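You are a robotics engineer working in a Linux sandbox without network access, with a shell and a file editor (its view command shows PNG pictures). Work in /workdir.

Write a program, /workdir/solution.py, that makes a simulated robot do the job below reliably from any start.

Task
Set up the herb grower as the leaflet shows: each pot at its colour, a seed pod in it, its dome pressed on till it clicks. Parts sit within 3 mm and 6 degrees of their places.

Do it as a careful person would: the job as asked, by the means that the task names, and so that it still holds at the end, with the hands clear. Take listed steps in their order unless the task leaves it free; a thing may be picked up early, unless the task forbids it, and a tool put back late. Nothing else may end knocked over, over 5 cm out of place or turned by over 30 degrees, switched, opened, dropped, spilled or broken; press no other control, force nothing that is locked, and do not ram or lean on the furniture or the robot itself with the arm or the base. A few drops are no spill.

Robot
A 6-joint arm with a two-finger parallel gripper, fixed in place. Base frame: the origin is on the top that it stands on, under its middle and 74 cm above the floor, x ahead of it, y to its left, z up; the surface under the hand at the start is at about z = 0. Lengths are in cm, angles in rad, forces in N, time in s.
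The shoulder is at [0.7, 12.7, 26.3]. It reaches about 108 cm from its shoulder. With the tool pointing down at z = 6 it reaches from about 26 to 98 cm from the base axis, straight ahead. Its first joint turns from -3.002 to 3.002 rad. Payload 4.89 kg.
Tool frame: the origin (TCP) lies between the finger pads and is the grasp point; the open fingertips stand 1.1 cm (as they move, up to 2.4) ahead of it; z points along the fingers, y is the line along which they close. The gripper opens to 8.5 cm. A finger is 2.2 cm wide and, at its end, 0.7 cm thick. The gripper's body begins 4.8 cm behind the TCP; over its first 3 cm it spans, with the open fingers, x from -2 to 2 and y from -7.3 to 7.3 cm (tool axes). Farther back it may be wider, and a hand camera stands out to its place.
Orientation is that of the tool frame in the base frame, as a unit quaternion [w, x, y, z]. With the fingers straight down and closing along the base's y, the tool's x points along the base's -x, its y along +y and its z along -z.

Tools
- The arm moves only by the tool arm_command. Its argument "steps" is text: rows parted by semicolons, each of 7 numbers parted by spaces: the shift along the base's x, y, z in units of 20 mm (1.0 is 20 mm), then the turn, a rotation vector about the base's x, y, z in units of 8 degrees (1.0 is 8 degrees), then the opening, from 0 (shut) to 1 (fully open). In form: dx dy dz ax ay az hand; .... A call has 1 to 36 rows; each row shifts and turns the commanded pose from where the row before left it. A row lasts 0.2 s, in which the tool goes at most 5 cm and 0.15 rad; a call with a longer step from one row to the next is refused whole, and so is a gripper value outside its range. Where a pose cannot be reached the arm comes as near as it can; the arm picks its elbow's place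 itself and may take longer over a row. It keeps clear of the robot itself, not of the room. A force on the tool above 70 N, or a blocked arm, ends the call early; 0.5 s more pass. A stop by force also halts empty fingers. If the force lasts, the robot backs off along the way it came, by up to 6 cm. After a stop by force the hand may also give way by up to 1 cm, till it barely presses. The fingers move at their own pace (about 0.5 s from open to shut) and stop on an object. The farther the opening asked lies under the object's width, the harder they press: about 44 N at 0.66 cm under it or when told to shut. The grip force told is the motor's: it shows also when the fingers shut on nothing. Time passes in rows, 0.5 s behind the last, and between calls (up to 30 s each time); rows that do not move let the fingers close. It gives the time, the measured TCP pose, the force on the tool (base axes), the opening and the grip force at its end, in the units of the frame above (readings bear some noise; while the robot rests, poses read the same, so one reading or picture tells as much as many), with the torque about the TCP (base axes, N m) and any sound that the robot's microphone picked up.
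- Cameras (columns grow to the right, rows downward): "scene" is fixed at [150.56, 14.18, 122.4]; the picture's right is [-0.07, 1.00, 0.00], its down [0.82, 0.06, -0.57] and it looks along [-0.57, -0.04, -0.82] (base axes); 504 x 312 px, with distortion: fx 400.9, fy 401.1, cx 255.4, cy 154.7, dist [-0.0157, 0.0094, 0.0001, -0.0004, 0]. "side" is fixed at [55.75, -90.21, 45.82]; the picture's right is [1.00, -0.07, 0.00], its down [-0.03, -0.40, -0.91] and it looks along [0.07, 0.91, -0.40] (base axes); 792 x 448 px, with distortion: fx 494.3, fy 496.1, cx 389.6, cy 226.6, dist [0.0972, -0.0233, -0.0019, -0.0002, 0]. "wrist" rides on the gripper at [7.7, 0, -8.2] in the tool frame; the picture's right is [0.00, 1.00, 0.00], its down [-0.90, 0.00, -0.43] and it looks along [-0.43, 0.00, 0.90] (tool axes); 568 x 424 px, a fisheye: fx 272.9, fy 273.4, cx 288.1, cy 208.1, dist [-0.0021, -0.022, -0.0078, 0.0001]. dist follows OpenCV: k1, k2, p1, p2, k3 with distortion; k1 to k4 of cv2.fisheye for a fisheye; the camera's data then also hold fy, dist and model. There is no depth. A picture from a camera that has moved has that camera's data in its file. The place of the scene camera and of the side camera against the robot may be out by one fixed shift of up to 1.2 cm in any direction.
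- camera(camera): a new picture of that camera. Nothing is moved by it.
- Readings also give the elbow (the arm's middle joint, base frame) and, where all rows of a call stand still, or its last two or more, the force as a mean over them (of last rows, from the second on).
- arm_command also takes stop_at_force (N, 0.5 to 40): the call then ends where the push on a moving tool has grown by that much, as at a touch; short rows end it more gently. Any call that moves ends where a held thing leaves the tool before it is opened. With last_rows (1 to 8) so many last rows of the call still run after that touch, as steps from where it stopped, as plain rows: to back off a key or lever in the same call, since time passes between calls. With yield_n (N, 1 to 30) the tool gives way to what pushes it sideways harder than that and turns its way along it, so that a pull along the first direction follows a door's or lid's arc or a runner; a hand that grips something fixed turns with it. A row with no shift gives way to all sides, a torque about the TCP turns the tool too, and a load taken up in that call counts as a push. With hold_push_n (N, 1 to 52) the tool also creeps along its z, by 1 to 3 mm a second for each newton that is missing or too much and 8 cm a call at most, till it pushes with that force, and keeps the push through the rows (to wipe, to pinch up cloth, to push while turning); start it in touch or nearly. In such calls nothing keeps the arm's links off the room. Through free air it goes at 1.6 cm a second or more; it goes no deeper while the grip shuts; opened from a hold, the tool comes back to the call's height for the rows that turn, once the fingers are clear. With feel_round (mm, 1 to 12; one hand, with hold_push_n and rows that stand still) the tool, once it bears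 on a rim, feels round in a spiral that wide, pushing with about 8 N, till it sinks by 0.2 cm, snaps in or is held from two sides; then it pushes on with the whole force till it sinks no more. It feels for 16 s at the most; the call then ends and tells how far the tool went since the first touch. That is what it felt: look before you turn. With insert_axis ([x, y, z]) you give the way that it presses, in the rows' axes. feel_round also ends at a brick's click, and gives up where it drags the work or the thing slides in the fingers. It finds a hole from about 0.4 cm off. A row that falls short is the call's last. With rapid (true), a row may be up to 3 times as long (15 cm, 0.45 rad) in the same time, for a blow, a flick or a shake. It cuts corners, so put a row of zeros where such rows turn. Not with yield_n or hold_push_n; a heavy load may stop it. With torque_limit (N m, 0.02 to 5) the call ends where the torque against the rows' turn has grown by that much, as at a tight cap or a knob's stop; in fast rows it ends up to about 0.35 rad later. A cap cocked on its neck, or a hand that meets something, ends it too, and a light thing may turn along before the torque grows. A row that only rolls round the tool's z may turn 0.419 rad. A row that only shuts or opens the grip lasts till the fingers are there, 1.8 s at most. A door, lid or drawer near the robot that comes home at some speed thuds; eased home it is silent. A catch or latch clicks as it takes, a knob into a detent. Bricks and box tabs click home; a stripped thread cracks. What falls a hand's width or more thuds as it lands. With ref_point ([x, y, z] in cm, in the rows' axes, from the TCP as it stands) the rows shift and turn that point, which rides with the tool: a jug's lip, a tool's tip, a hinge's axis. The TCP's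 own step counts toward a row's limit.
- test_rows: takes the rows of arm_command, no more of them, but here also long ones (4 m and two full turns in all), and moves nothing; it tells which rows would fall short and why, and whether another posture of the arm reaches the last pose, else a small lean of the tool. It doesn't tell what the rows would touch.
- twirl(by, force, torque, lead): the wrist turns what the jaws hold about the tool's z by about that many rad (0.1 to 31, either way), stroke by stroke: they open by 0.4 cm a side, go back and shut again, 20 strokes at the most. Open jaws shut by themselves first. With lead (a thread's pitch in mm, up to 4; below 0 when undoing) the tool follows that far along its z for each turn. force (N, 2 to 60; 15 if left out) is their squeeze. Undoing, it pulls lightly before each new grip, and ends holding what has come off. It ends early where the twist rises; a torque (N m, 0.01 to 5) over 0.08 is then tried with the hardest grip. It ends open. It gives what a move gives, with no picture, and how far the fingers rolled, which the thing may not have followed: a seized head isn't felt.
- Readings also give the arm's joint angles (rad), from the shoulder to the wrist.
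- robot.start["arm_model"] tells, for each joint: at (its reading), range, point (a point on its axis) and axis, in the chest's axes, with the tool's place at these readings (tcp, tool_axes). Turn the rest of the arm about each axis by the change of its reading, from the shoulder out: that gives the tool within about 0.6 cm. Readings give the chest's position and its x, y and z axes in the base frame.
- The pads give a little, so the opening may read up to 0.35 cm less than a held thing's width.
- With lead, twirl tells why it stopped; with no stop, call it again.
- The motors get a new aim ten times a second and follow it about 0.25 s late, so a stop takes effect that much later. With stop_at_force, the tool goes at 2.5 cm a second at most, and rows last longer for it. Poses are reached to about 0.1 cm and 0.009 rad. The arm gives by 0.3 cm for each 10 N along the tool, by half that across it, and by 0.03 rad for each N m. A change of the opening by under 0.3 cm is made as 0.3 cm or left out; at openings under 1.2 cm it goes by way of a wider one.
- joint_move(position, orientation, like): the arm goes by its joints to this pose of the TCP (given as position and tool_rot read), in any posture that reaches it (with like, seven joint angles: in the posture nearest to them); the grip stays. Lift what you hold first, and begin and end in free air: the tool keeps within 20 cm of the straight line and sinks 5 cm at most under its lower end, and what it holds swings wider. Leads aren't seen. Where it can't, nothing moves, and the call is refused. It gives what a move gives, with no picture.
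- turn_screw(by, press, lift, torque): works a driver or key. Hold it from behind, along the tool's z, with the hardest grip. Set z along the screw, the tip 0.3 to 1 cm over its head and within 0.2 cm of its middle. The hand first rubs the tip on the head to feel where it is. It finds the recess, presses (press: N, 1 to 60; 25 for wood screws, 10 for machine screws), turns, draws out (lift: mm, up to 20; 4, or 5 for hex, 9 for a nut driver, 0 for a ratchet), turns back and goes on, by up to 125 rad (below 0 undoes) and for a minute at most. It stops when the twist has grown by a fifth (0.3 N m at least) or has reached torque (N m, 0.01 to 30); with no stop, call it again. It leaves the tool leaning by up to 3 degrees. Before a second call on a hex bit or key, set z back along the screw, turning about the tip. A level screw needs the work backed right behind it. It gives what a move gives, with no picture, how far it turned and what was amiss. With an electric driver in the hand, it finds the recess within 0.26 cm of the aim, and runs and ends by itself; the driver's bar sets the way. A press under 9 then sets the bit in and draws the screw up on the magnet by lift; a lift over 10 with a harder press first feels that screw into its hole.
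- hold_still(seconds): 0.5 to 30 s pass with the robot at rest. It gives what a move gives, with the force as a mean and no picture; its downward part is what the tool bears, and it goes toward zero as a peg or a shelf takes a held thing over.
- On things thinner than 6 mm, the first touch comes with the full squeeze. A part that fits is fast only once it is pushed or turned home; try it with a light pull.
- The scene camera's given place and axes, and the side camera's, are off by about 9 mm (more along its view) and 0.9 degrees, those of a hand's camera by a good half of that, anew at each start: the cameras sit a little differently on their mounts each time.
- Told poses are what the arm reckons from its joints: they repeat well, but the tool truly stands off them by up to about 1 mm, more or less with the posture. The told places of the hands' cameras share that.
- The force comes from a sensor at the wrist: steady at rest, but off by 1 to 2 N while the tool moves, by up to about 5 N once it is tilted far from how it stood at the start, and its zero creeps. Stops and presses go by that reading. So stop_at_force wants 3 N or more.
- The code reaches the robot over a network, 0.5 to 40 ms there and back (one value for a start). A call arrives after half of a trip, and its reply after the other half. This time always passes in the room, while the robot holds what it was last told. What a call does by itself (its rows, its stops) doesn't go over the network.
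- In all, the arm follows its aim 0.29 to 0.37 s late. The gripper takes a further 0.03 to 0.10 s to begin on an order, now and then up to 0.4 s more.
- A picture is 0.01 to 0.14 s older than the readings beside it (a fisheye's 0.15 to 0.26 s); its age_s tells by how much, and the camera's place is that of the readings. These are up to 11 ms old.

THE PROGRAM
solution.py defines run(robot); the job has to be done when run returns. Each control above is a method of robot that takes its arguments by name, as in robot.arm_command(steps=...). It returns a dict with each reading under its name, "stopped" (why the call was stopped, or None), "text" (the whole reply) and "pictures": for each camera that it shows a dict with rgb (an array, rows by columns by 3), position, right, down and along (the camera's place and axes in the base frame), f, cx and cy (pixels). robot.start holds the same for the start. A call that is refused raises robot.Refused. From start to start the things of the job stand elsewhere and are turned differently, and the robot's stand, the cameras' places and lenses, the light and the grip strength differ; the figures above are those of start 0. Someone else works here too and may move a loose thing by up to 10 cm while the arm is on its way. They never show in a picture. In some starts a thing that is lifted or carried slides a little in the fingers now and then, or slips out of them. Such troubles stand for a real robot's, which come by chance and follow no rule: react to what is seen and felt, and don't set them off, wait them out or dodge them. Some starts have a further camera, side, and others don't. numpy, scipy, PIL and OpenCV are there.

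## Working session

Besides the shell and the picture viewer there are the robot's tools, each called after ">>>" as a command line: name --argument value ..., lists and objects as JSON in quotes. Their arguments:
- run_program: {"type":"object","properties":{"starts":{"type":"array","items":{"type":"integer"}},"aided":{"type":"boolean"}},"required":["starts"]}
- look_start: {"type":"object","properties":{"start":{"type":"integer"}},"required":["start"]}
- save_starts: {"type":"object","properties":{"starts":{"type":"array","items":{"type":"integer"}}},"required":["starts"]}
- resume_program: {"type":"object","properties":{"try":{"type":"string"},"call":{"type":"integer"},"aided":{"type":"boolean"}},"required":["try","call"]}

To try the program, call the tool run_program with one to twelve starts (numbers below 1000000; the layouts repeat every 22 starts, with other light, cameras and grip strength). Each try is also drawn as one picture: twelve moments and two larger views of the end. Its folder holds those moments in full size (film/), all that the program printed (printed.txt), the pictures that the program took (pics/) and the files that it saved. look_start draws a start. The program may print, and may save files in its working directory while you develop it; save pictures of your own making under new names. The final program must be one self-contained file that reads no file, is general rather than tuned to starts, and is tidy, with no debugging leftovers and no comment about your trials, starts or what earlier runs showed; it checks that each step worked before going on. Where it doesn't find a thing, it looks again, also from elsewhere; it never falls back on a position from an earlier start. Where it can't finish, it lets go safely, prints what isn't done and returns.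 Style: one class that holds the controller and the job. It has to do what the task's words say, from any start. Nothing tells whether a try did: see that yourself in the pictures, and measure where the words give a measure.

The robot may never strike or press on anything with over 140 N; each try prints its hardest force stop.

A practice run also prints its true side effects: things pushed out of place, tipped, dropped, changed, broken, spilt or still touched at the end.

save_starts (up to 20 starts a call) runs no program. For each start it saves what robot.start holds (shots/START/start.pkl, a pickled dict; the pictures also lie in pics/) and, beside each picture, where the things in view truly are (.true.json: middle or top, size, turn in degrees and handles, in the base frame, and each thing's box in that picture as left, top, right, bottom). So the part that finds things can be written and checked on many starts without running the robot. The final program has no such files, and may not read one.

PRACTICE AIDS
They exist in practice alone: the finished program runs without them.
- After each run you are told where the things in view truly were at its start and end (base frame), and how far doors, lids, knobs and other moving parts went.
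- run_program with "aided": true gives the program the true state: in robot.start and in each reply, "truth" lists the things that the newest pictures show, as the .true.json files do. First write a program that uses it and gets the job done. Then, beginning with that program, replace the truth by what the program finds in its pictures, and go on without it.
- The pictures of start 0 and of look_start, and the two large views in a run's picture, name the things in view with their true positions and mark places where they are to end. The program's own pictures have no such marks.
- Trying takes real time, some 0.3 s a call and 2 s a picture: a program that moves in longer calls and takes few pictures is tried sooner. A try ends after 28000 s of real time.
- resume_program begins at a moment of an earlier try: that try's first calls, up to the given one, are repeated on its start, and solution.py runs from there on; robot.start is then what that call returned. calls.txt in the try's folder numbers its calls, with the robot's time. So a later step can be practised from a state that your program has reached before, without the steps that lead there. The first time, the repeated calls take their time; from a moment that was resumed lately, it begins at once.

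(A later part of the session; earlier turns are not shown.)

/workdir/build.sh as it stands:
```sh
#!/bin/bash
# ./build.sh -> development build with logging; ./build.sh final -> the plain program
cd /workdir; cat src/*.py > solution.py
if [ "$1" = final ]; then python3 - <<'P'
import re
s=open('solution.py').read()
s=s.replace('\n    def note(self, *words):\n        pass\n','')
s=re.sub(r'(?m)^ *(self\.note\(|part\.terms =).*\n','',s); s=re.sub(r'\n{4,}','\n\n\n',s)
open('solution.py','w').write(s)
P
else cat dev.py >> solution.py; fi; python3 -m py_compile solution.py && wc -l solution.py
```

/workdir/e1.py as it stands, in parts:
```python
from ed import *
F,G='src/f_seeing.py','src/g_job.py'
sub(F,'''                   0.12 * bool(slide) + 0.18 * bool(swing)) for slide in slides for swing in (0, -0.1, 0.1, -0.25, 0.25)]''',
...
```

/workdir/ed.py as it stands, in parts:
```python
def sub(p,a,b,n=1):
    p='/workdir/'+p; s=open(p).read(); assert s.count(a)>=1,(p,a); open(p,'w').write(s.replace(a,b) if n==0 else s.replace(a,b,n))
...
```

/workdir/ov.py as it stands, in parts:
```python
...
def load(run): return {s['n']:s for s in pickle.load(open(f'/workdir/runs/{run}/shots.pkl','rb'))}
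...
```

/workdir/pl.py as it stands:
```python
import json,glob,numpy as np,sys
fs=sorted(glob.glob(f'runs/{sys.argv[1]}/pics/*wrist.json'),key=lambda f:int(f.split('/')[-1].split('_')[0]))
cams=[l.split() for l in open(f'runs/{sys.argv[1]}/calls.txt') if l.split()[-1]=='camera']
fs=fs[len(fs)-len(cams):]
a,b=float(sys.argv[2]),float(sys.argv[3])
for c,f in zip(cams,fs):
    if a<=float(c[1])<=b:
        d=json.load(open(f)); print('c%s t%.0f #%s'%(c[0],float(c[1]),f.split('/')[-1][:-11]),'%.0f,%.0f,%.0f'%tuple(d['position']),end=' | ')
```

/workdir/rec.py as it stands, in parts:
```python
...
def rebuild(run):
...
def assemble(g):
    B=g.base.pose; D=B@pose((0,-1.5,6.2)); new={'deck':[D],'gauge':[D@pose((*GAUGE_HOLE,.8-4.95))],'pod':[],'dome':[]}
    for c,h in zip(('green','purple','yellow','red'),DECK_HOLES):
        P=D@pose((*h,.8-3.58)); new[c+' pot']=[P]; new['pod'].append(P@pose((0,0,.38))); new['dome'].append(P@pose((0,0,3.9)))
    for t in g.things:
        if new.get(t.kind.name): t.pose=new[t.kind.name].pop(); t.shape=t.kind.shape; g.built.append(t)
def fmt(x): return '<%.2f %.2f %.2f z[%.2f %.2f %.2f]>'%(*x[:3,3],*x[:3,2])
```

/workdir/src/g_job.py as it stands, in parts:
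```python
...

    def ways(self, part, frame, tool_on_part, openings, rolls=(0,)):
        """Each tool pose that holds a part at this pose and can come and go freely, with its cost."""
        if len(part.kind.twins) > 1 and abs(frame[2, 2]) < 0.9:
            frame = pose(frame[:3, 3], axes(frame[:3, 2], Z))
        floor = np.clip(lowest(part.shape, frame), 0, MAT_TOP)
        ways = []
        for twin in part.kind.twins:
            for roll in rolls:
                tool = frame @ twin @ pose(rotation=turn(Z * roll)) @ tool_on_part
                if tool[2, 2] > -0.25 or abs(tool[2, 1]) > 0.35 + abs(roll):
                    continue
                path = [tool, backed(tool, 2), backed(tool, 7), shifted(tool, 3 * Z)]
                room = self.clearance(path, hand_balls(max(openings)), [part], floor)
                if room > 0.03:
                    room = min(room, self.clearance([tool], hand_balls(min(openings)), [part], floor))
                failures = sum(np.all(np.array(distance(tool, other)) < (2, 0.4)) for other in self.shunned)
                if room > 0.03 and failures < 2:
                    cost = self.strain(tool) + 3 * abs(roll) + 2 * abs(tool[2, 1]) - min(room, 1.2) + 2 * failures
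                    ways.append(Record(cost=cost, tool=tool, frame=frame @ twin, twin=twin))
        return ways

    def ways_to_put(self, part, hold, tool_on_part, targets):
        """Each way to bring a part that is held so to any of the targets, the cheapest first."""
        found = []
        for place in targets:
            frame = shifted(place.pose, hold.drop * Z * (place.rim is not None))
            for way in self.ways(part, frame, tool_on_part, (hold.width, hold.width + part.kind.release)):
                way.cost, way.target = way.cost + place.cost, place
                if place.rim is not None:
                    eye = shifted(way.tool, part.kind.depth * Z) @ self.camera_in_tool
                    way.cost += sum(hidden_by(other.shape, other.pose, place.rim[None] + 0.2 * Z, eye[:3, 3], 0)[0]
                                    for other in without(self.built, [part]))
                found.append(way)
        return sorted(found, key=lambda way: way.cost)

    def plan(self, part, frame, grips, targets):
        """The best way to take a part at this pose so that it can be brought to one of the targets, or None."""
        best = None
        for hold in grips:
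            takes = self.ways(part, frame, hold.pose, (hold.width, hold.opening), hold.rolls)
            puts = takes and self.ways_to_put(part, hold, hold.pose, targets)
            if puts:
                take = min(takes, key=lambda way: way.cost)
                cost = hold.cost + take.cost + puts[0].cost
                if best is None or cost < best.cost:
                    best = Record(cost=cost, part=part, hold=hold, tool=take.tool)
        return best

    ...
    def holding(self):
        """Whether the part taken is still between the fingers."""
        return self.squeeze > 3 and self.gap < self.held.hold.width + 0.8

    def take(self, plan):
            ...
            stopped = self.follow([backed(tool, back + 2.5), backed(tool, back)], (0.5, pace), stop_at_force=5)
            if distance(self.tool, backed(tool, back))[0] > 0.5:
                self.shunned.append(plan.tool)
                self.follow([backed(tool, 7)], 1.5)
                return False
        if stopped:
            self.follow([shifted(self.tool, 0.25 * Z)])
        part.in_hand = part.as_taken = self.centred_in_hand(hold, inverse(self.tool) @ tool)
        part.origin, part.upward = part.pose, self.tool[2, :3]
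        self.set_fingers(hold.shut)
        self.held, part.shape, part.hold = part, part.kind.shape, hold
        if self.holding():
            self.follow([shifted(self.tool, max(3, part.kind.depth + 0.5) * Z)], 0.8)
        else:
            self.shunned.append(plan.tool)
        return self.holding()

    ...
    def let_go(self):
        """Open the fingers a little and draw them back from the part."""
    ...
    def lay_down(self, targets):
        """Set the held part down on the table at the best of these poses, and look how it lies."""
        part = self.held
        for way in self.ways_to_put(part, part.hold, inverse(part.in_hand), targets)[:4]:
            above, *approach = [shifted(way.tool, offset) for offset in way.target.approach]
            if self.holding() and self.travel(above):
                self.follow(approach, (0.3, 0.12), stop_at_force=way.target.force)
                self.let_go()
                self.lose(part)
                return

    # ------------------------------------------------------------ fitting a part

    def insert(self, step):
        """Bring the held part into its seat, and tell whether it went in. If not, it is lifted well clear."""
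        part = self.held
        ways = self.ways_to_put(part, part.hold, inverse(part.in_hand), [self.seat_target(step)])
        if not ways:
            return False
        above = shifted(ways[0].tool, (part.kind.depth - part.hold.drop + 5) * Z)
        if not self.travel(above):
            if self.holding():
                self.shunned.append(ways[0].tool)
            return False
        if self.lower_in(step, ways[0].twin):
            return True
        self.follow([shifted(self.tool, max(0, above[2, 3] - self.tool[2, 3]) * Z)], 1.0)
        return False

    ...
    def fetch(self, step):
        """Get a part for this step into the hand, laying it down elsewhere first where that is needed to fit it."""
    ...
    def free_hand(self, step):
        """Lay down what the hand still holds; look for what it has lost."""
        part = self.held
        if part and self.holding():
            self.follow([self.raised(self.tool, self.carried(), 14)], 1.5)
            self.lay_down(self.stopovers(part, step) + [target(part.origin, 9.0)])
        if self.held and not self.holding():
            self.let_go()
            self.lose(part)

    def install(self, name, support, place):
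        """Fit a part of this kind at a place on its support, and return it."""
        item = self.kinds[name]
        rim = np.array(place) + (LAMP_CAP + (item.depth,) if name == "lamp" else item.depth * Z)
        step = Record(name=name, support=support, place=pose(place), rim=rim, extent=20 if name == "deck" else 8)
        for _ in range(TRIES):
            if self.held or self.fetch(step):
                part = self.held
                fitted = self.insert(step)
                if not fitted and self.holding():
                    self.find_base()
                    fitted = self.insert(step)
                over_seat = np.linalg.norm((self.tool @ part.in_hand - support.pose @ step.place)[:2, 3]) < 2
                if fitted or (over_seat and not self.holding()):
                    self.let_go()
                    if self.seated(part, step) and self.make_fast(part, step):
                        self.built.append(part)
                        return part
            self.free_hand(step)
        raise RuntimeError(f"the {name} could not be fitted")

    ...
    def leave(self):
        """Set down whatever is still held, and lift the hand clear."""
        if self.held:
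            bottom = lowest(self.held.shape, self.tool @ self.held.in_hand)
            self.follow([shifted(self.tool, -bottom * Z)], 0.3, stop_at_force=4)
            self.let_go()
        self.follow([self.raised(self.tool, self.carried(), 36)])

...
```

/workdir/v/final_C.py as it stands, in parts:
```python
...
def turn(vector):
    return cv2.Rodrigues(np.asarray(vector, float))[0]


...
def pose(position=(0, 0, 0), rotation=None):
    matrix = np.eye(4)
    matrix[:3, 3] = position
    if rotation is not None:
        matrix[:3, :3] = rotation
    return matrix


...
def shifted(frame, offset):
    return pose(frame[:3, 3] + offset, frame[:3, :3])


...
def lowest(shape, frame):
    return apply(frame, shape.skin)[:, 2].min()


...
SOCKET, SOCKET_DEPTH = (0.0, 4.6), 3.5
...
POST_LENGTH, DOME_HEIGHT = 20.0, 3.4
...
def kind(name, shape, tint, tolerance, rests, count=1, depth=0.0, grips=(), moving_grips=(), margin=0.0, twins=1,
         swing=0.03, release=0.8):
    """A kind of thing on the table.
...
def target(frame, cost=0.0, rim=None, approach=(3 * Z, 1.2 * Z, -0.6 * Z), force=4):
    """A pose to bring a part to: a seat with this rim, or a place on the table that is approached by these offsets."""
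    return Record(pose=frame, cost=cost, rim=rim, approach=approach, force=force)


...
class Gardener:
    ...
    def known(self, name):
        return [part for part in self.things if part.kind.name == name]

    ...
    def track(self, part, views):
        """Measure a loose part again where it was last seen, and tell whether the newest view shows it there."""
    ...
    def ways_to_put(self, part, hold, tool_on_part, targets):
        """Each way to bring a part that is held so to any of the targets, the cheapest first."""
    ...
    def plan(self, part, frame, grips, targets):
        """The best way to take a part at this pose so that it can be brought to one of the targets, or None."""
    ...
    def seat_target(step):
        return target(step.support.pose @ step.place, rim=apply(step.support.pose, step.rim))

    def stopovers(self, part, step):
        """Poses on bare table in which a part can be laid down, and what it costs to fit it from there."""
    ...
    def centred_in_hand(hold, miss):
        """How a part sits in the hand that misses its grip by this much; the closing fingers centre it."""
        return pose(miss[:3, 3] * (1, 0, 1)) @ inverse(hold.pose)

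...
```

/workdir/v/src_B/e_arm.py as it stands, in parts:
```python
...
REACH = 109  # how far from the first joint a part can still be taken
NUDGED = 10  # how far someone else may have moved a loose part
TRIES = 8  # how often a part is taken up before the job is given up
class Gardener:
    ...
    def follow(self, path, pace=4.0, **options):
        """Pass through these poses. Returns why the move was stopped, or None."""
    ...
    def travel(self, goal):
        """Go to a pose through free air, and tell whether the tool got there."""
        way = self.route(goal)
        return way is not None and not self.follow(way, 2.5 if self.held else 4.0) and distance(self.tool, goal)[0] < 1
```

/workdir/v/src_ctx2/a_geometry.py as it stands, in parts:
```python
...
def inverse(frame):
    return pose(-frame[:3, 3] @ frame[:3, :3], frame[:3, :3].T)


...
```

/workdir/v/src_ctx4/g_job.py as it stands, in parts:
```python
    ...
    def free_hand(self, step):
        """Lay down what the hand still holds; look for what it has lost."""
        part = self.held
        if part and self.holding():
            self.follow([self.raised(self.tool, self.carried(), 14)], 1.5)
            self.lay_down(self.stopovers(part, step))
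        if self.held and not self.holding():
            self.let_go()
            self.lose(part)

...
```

View /workdir/v/l524.png

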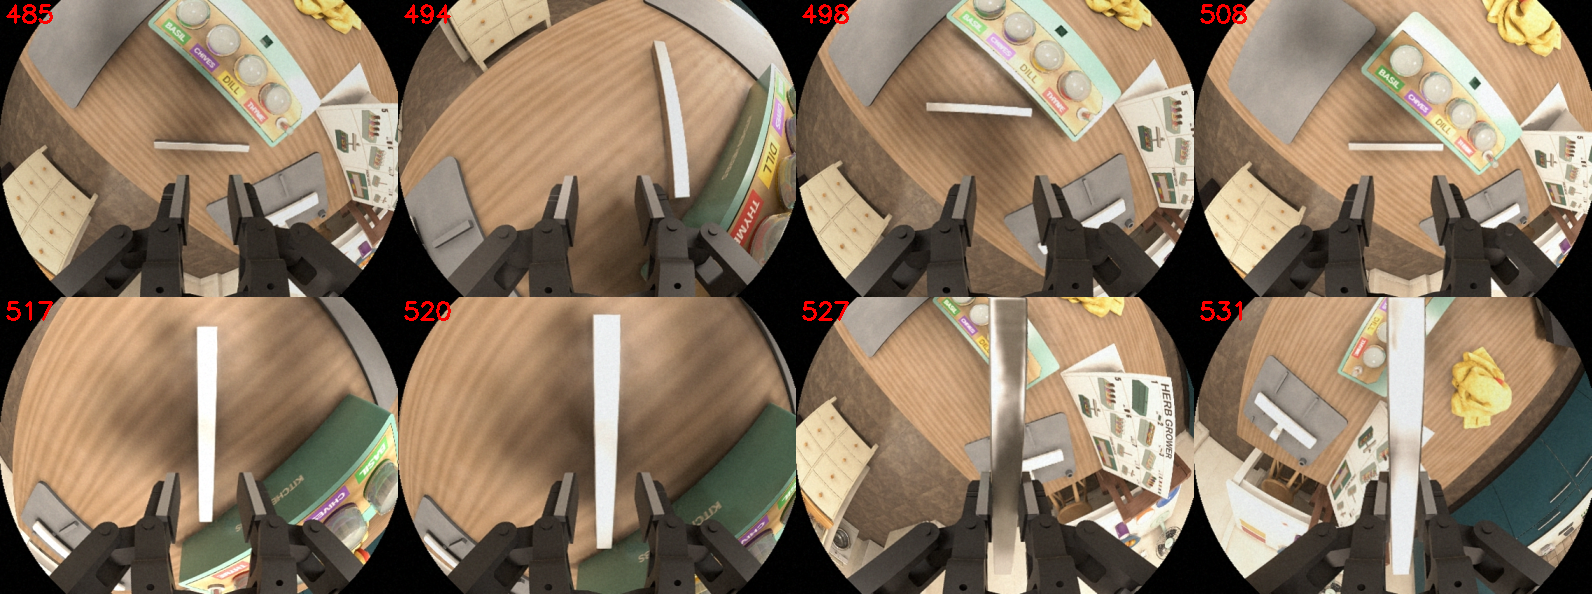

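```bash
cd /workdir && cat > t59.py <<'P'
from rec import *
g,V=rebuild('032_start524'); assemble(g)
post=g.known('post')[0]; P0=pickle.load(open('v/p524.pkl','rb')); g.tool=V(514).tool
step=Record(name='post',support=g.base,place=pose((*SOCKET,3.5)),rim=np.array((*SOCKET,7)),extent=8)
for flip in (0,1):
    post.pose=P0@pose(POST_LENGTH*Z,turn(X*np.pi)) if flip else P0
    g.track(post,[V(n) for n in (508,511,514)])
    p=g.plan(post,post.pose,post.kind.grips,[g.seat_target(step)]); print('flip',flip,fmt(post.pose),'direct',p and round(p.cost,2))
    T=g.stopovers(post,step); print(len(T),'targets')
    p=g.plan(post,post.pose,post.kind.grips+post.kind.moving_grips,T); print(' plan',fmt(p.tool),'lean',np.degrees(p.hold.lean))
    for dz in (0.1,0,-0.04,-0.08,-0.12,-0.2):
        ih=g.centred_in_hand(p.hold,pose((0,0,dz)))
        print('  miss',dz,len(g.ways_to_put(post,p.hold,inverse(ih),T+[target(post.pose,9.)])),end=';')
    print()
P
OMP_NUM_THREADS=4 python3 t59.py
```

```text
flip 0 <66.26 8.64 0.78 z[-0.03 -1.00 -0.01]> direct 0.38
7 targets
 plan <65.92 -1.36 2.55 z[0.00 0.01 -1.00]> lean -90.0
  miss 0.1 8;  miss 0 8;  miss -0.04 7;  miss -0.08 7;  miss -0.12 0;  miss -0.2 0;
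flip 1 <65.55 -11.33 0.78 z[0.04 1.00 -0.01]> direct None
7 targets
 plan <65.92 -1.33 2.54 z[-0.00 -0.01 -1.00]> lean -90.0
  miss 0.1 8;  miss 0 8;  miss -0.04 7;  miss -0.08 7;  miss -0.12 0;  miss -0.2 0;
```

```bash
cd /workdir && cp -r src v/src_C && python3 - <<'P'
from ed import *
f='src/g_job.py'
sub(f,'''    def ways(self, part, frame, tool_on_part, openings, rolls=(0,)):
        """Each tool pose that holds a part at this pose and can come and go freely, with its cost."""''',
'''    def ways(self, part, frame, tool_on_part, openings, rolls=(0,), need=LEAST_ROOM):
        """Each tool pose that holds a part at this pose and has the room it needs to come and go, with its cost."""''')
sub(f,'if room > 0.03:','if room > need:')
sub(f,'if room > 0.03 and failures < 2:','if room > need and failures < 2:')
sub(f,'def ways_to_put(self, part, hold, tool_on_part, targets):','def ways_to_put(self, part, hold, tool_on_part, targets, need=LEAST_ROOM):')
sub(f,'''            for way in self.ways(part, frame, tool_on_part, (hold.width, hold.width + part.kind.release)):''',
'''            for way in self.ways(part, frame, tool_on_part, (hold.width, hold.width + part.kind.release), need=need):''')
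sub(f,'''    def plan(self, part, frame, grips, targets):''','''    def ways_from_hand(self, targets):
        """Each way to bring the held part to the targets. It never sits quite as planned, so a graze may have to do."""
        load = self.held, self.held.hold, inverse(self.held.in_hand)
        return self.ways_to_put(*load, targets) or self.ways_to_put(*load, targets, -0.3)

    def plan(self, part, frame, grips, targets):''')
sub(f,'self.ways_to_put(part, part.hold, inverse(part.in_hand), targets)[:4]','self.ways_from_hand(targets)[:4]')
sub(f,'self.ways_to_put(part, part.hold, inverse(part.in_hand), [self.seat_target(step)])','self.ways_from_hand([self.seat_target(step)])')
sub(f,'part.origin, part.upward = part.pose, self.tool[2, :3]','part.taken_at, part.upward = self.tool, self.tool[2, :3]')
sub(f,'''    # ------------------------------------------------------------ fitting a part
''','''    def put_back(self):
        """Set the held part down where it was taken or, if the way there is barred, below the hand."""
        part = self.held
        if self.holding():
            self.travel(shifted(part.taken_at, (part.kind.depth + 3) * Z))
        if self.holding():
            bottom = lowest(part.shape, self.tool @ part.in_hand)
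            self.follow([shifted(self.tool, -(bottom + 0.3) * Z)], 0.2, stop_at_force=4)
        self.let_go()

    # ------------------------------------------------------------ fitting a part
''')
sub(f,'''            self.lay_down(self.stopovers(part, step) + [target(part.origin, 9.0)])
        if self.held and not self.holding():
            self.let_go()
''','''            self.lay_down(self.stopovers(part, step))
        if self.held:
            self.put_back()
''')
sub(f,'if self.held or self.fetch(step):','if self.fetch(step):')
sub(f,'''            bottom = lowest(self.held.shape, self.tool @ self.held.in_hand)
            self.follow([shifted(self.tool, -bottom * Z)], 0.3, stop_at_force=4)
            self.let_go()
''','''            self.put_back()
''')
sub('src/e_arm.py','NUDGED = 10','LEAST_ROOM = 0.03  # how near the fingers may be planned to come to other things\nNUDGED = 10')
P
grep -n "origin" src/*.py; cat > t60.py <<'P'
from rec import *
class Mock:
    def __init__(s,g): s.g=g; s.gap=1.6; s.grip=30
    def arm_command(s,steps,**k):
        T=s.g.tool.copy(); R=np.array([r.split() for r in steps.split(';')],float)
        for r in R: T=pose(T[:3,3]+2*r[:3],turn(np.radians(8*r[3:6]))@T[:3,:3])
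        if R[-1,6]*8.5>1.7: s.gap,s.grip=R[-1,6]*8.5,0
        x,y,z,w=Rotation.from_matrix(T[:3,:3]).as_quat(); print('   ',len(R),fmt(T),k)
        return dict(position=T[:3,3],tool_rot=[w,x,y,z],finger_gap=s.gap,gripper_force=s.grip,stopped=None)
for case in ('lay','back','leave'):
    g,V=rebuild('032_start524'); assemble(g); g.robot=Mock(g); g.lose=lambda p:print('    lose',fmt(p.pose))
    post=g.known('post')[0]; post.pose=pickle.load(open('v/p524.pkl','rb'))@pose(POST_LENGTH*Z,turn(X*np.pi)); g.track(post,[V(n) for n in (508,511,514)])
    step=Record(name='post',support=g.base,place=pose((*SOCKET,3.5)),rim=np.array((*SOCKET,7)),extent=8)
    T=g.stopovers(post,step); p=g.plan(post,post.pose,post.kind.grips+post.kind.moving_grips,T)
    post.in_hand=g.centred_in_hand(p.hold,pose((0,0,-.13))); post.hold=p.hold; post.taken_at=p.tool; g.held=post
    g.tool=shifted(p.tool,4*Z) if case=='lay' else V(527).tool; g.gap,g.squeeze,g.opening=1.6,30,.7; print(case)
    if case=='lay': g.lay_down(T)
    if case=='back': g.stopovers=lambda *a:[]; g.free_hand(step)
    if case=='leave': g.leave()
    print('    held',g.held)
P
OMP_NUM_THREADS=4 python3 t60.py
```

```text
lay
    34 <70.80 -4.80 5.49 z[0.00 -0.00 -1.00]> {}
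    21 <70.80 -4.80 1.89 z[0.00 -0.00 -1.00]> {'stop_at_force': 4}
    2 <70.80 -4.80 1.89 z[0.00 -0.00 -1.00]> {}
    4 <70.80 -4.80 7.89 z[0.00 -0.00 -1.00]> {}
    lose <60.80 -4.80 0.20 z[1.00 0.00 0.00]>
    held None
back
    1 <63.34 10.68 43.07 z[0.15 0.03 -0.99]> {}
    26 <65.92 -1.33 9.04 z[-0.00 -0.01 -1.00]> {}
    34 <65.92 -1.33 2.25 z[-0.00 -0.01 -1.00]> {'stop_at_force': 4}
    2 <65.92 -1.33 2.25 z[-0.00 -0.01 -1.00]> {}
    4 <65.92 -1.29 8.25 z[-0.00 -0.01 -1.00]> {}
    lose <65.55 -11.33 0.62 z[0.04 1.00 -0.01]>
    held None
leave
    26 <65.92 -1.33 9.04 z[-0.00 -0.01 -1.00]> {}
    34 <65.92 -1.33 2.25 z[-0.00 -0.01 -1.00]> {'stop_at_force': 4}
    2 <65.92 -1.33 2.25 z[-0.00 -0.01 -1.00]> {}
    4 <65.92 -1.29 8.25 z[-0.00 -0.01 -1.00]> {}
    8 <65.92 -1.29 38.46 z[-0.00 -0.01 -1.00]> {}
    held None
```

```bash
cd /workdir && ./build.sh final && cp solution.py v/final_D.py && awk 'length>120' solution.py | wc -l; grep -nE "note\(|truth|pickle|open\(" solution.py; md5sum solution.py
```

```text
1734 solution.py
0
740a0e5740e09a56deab66d01e02f8a9  solution.py
```

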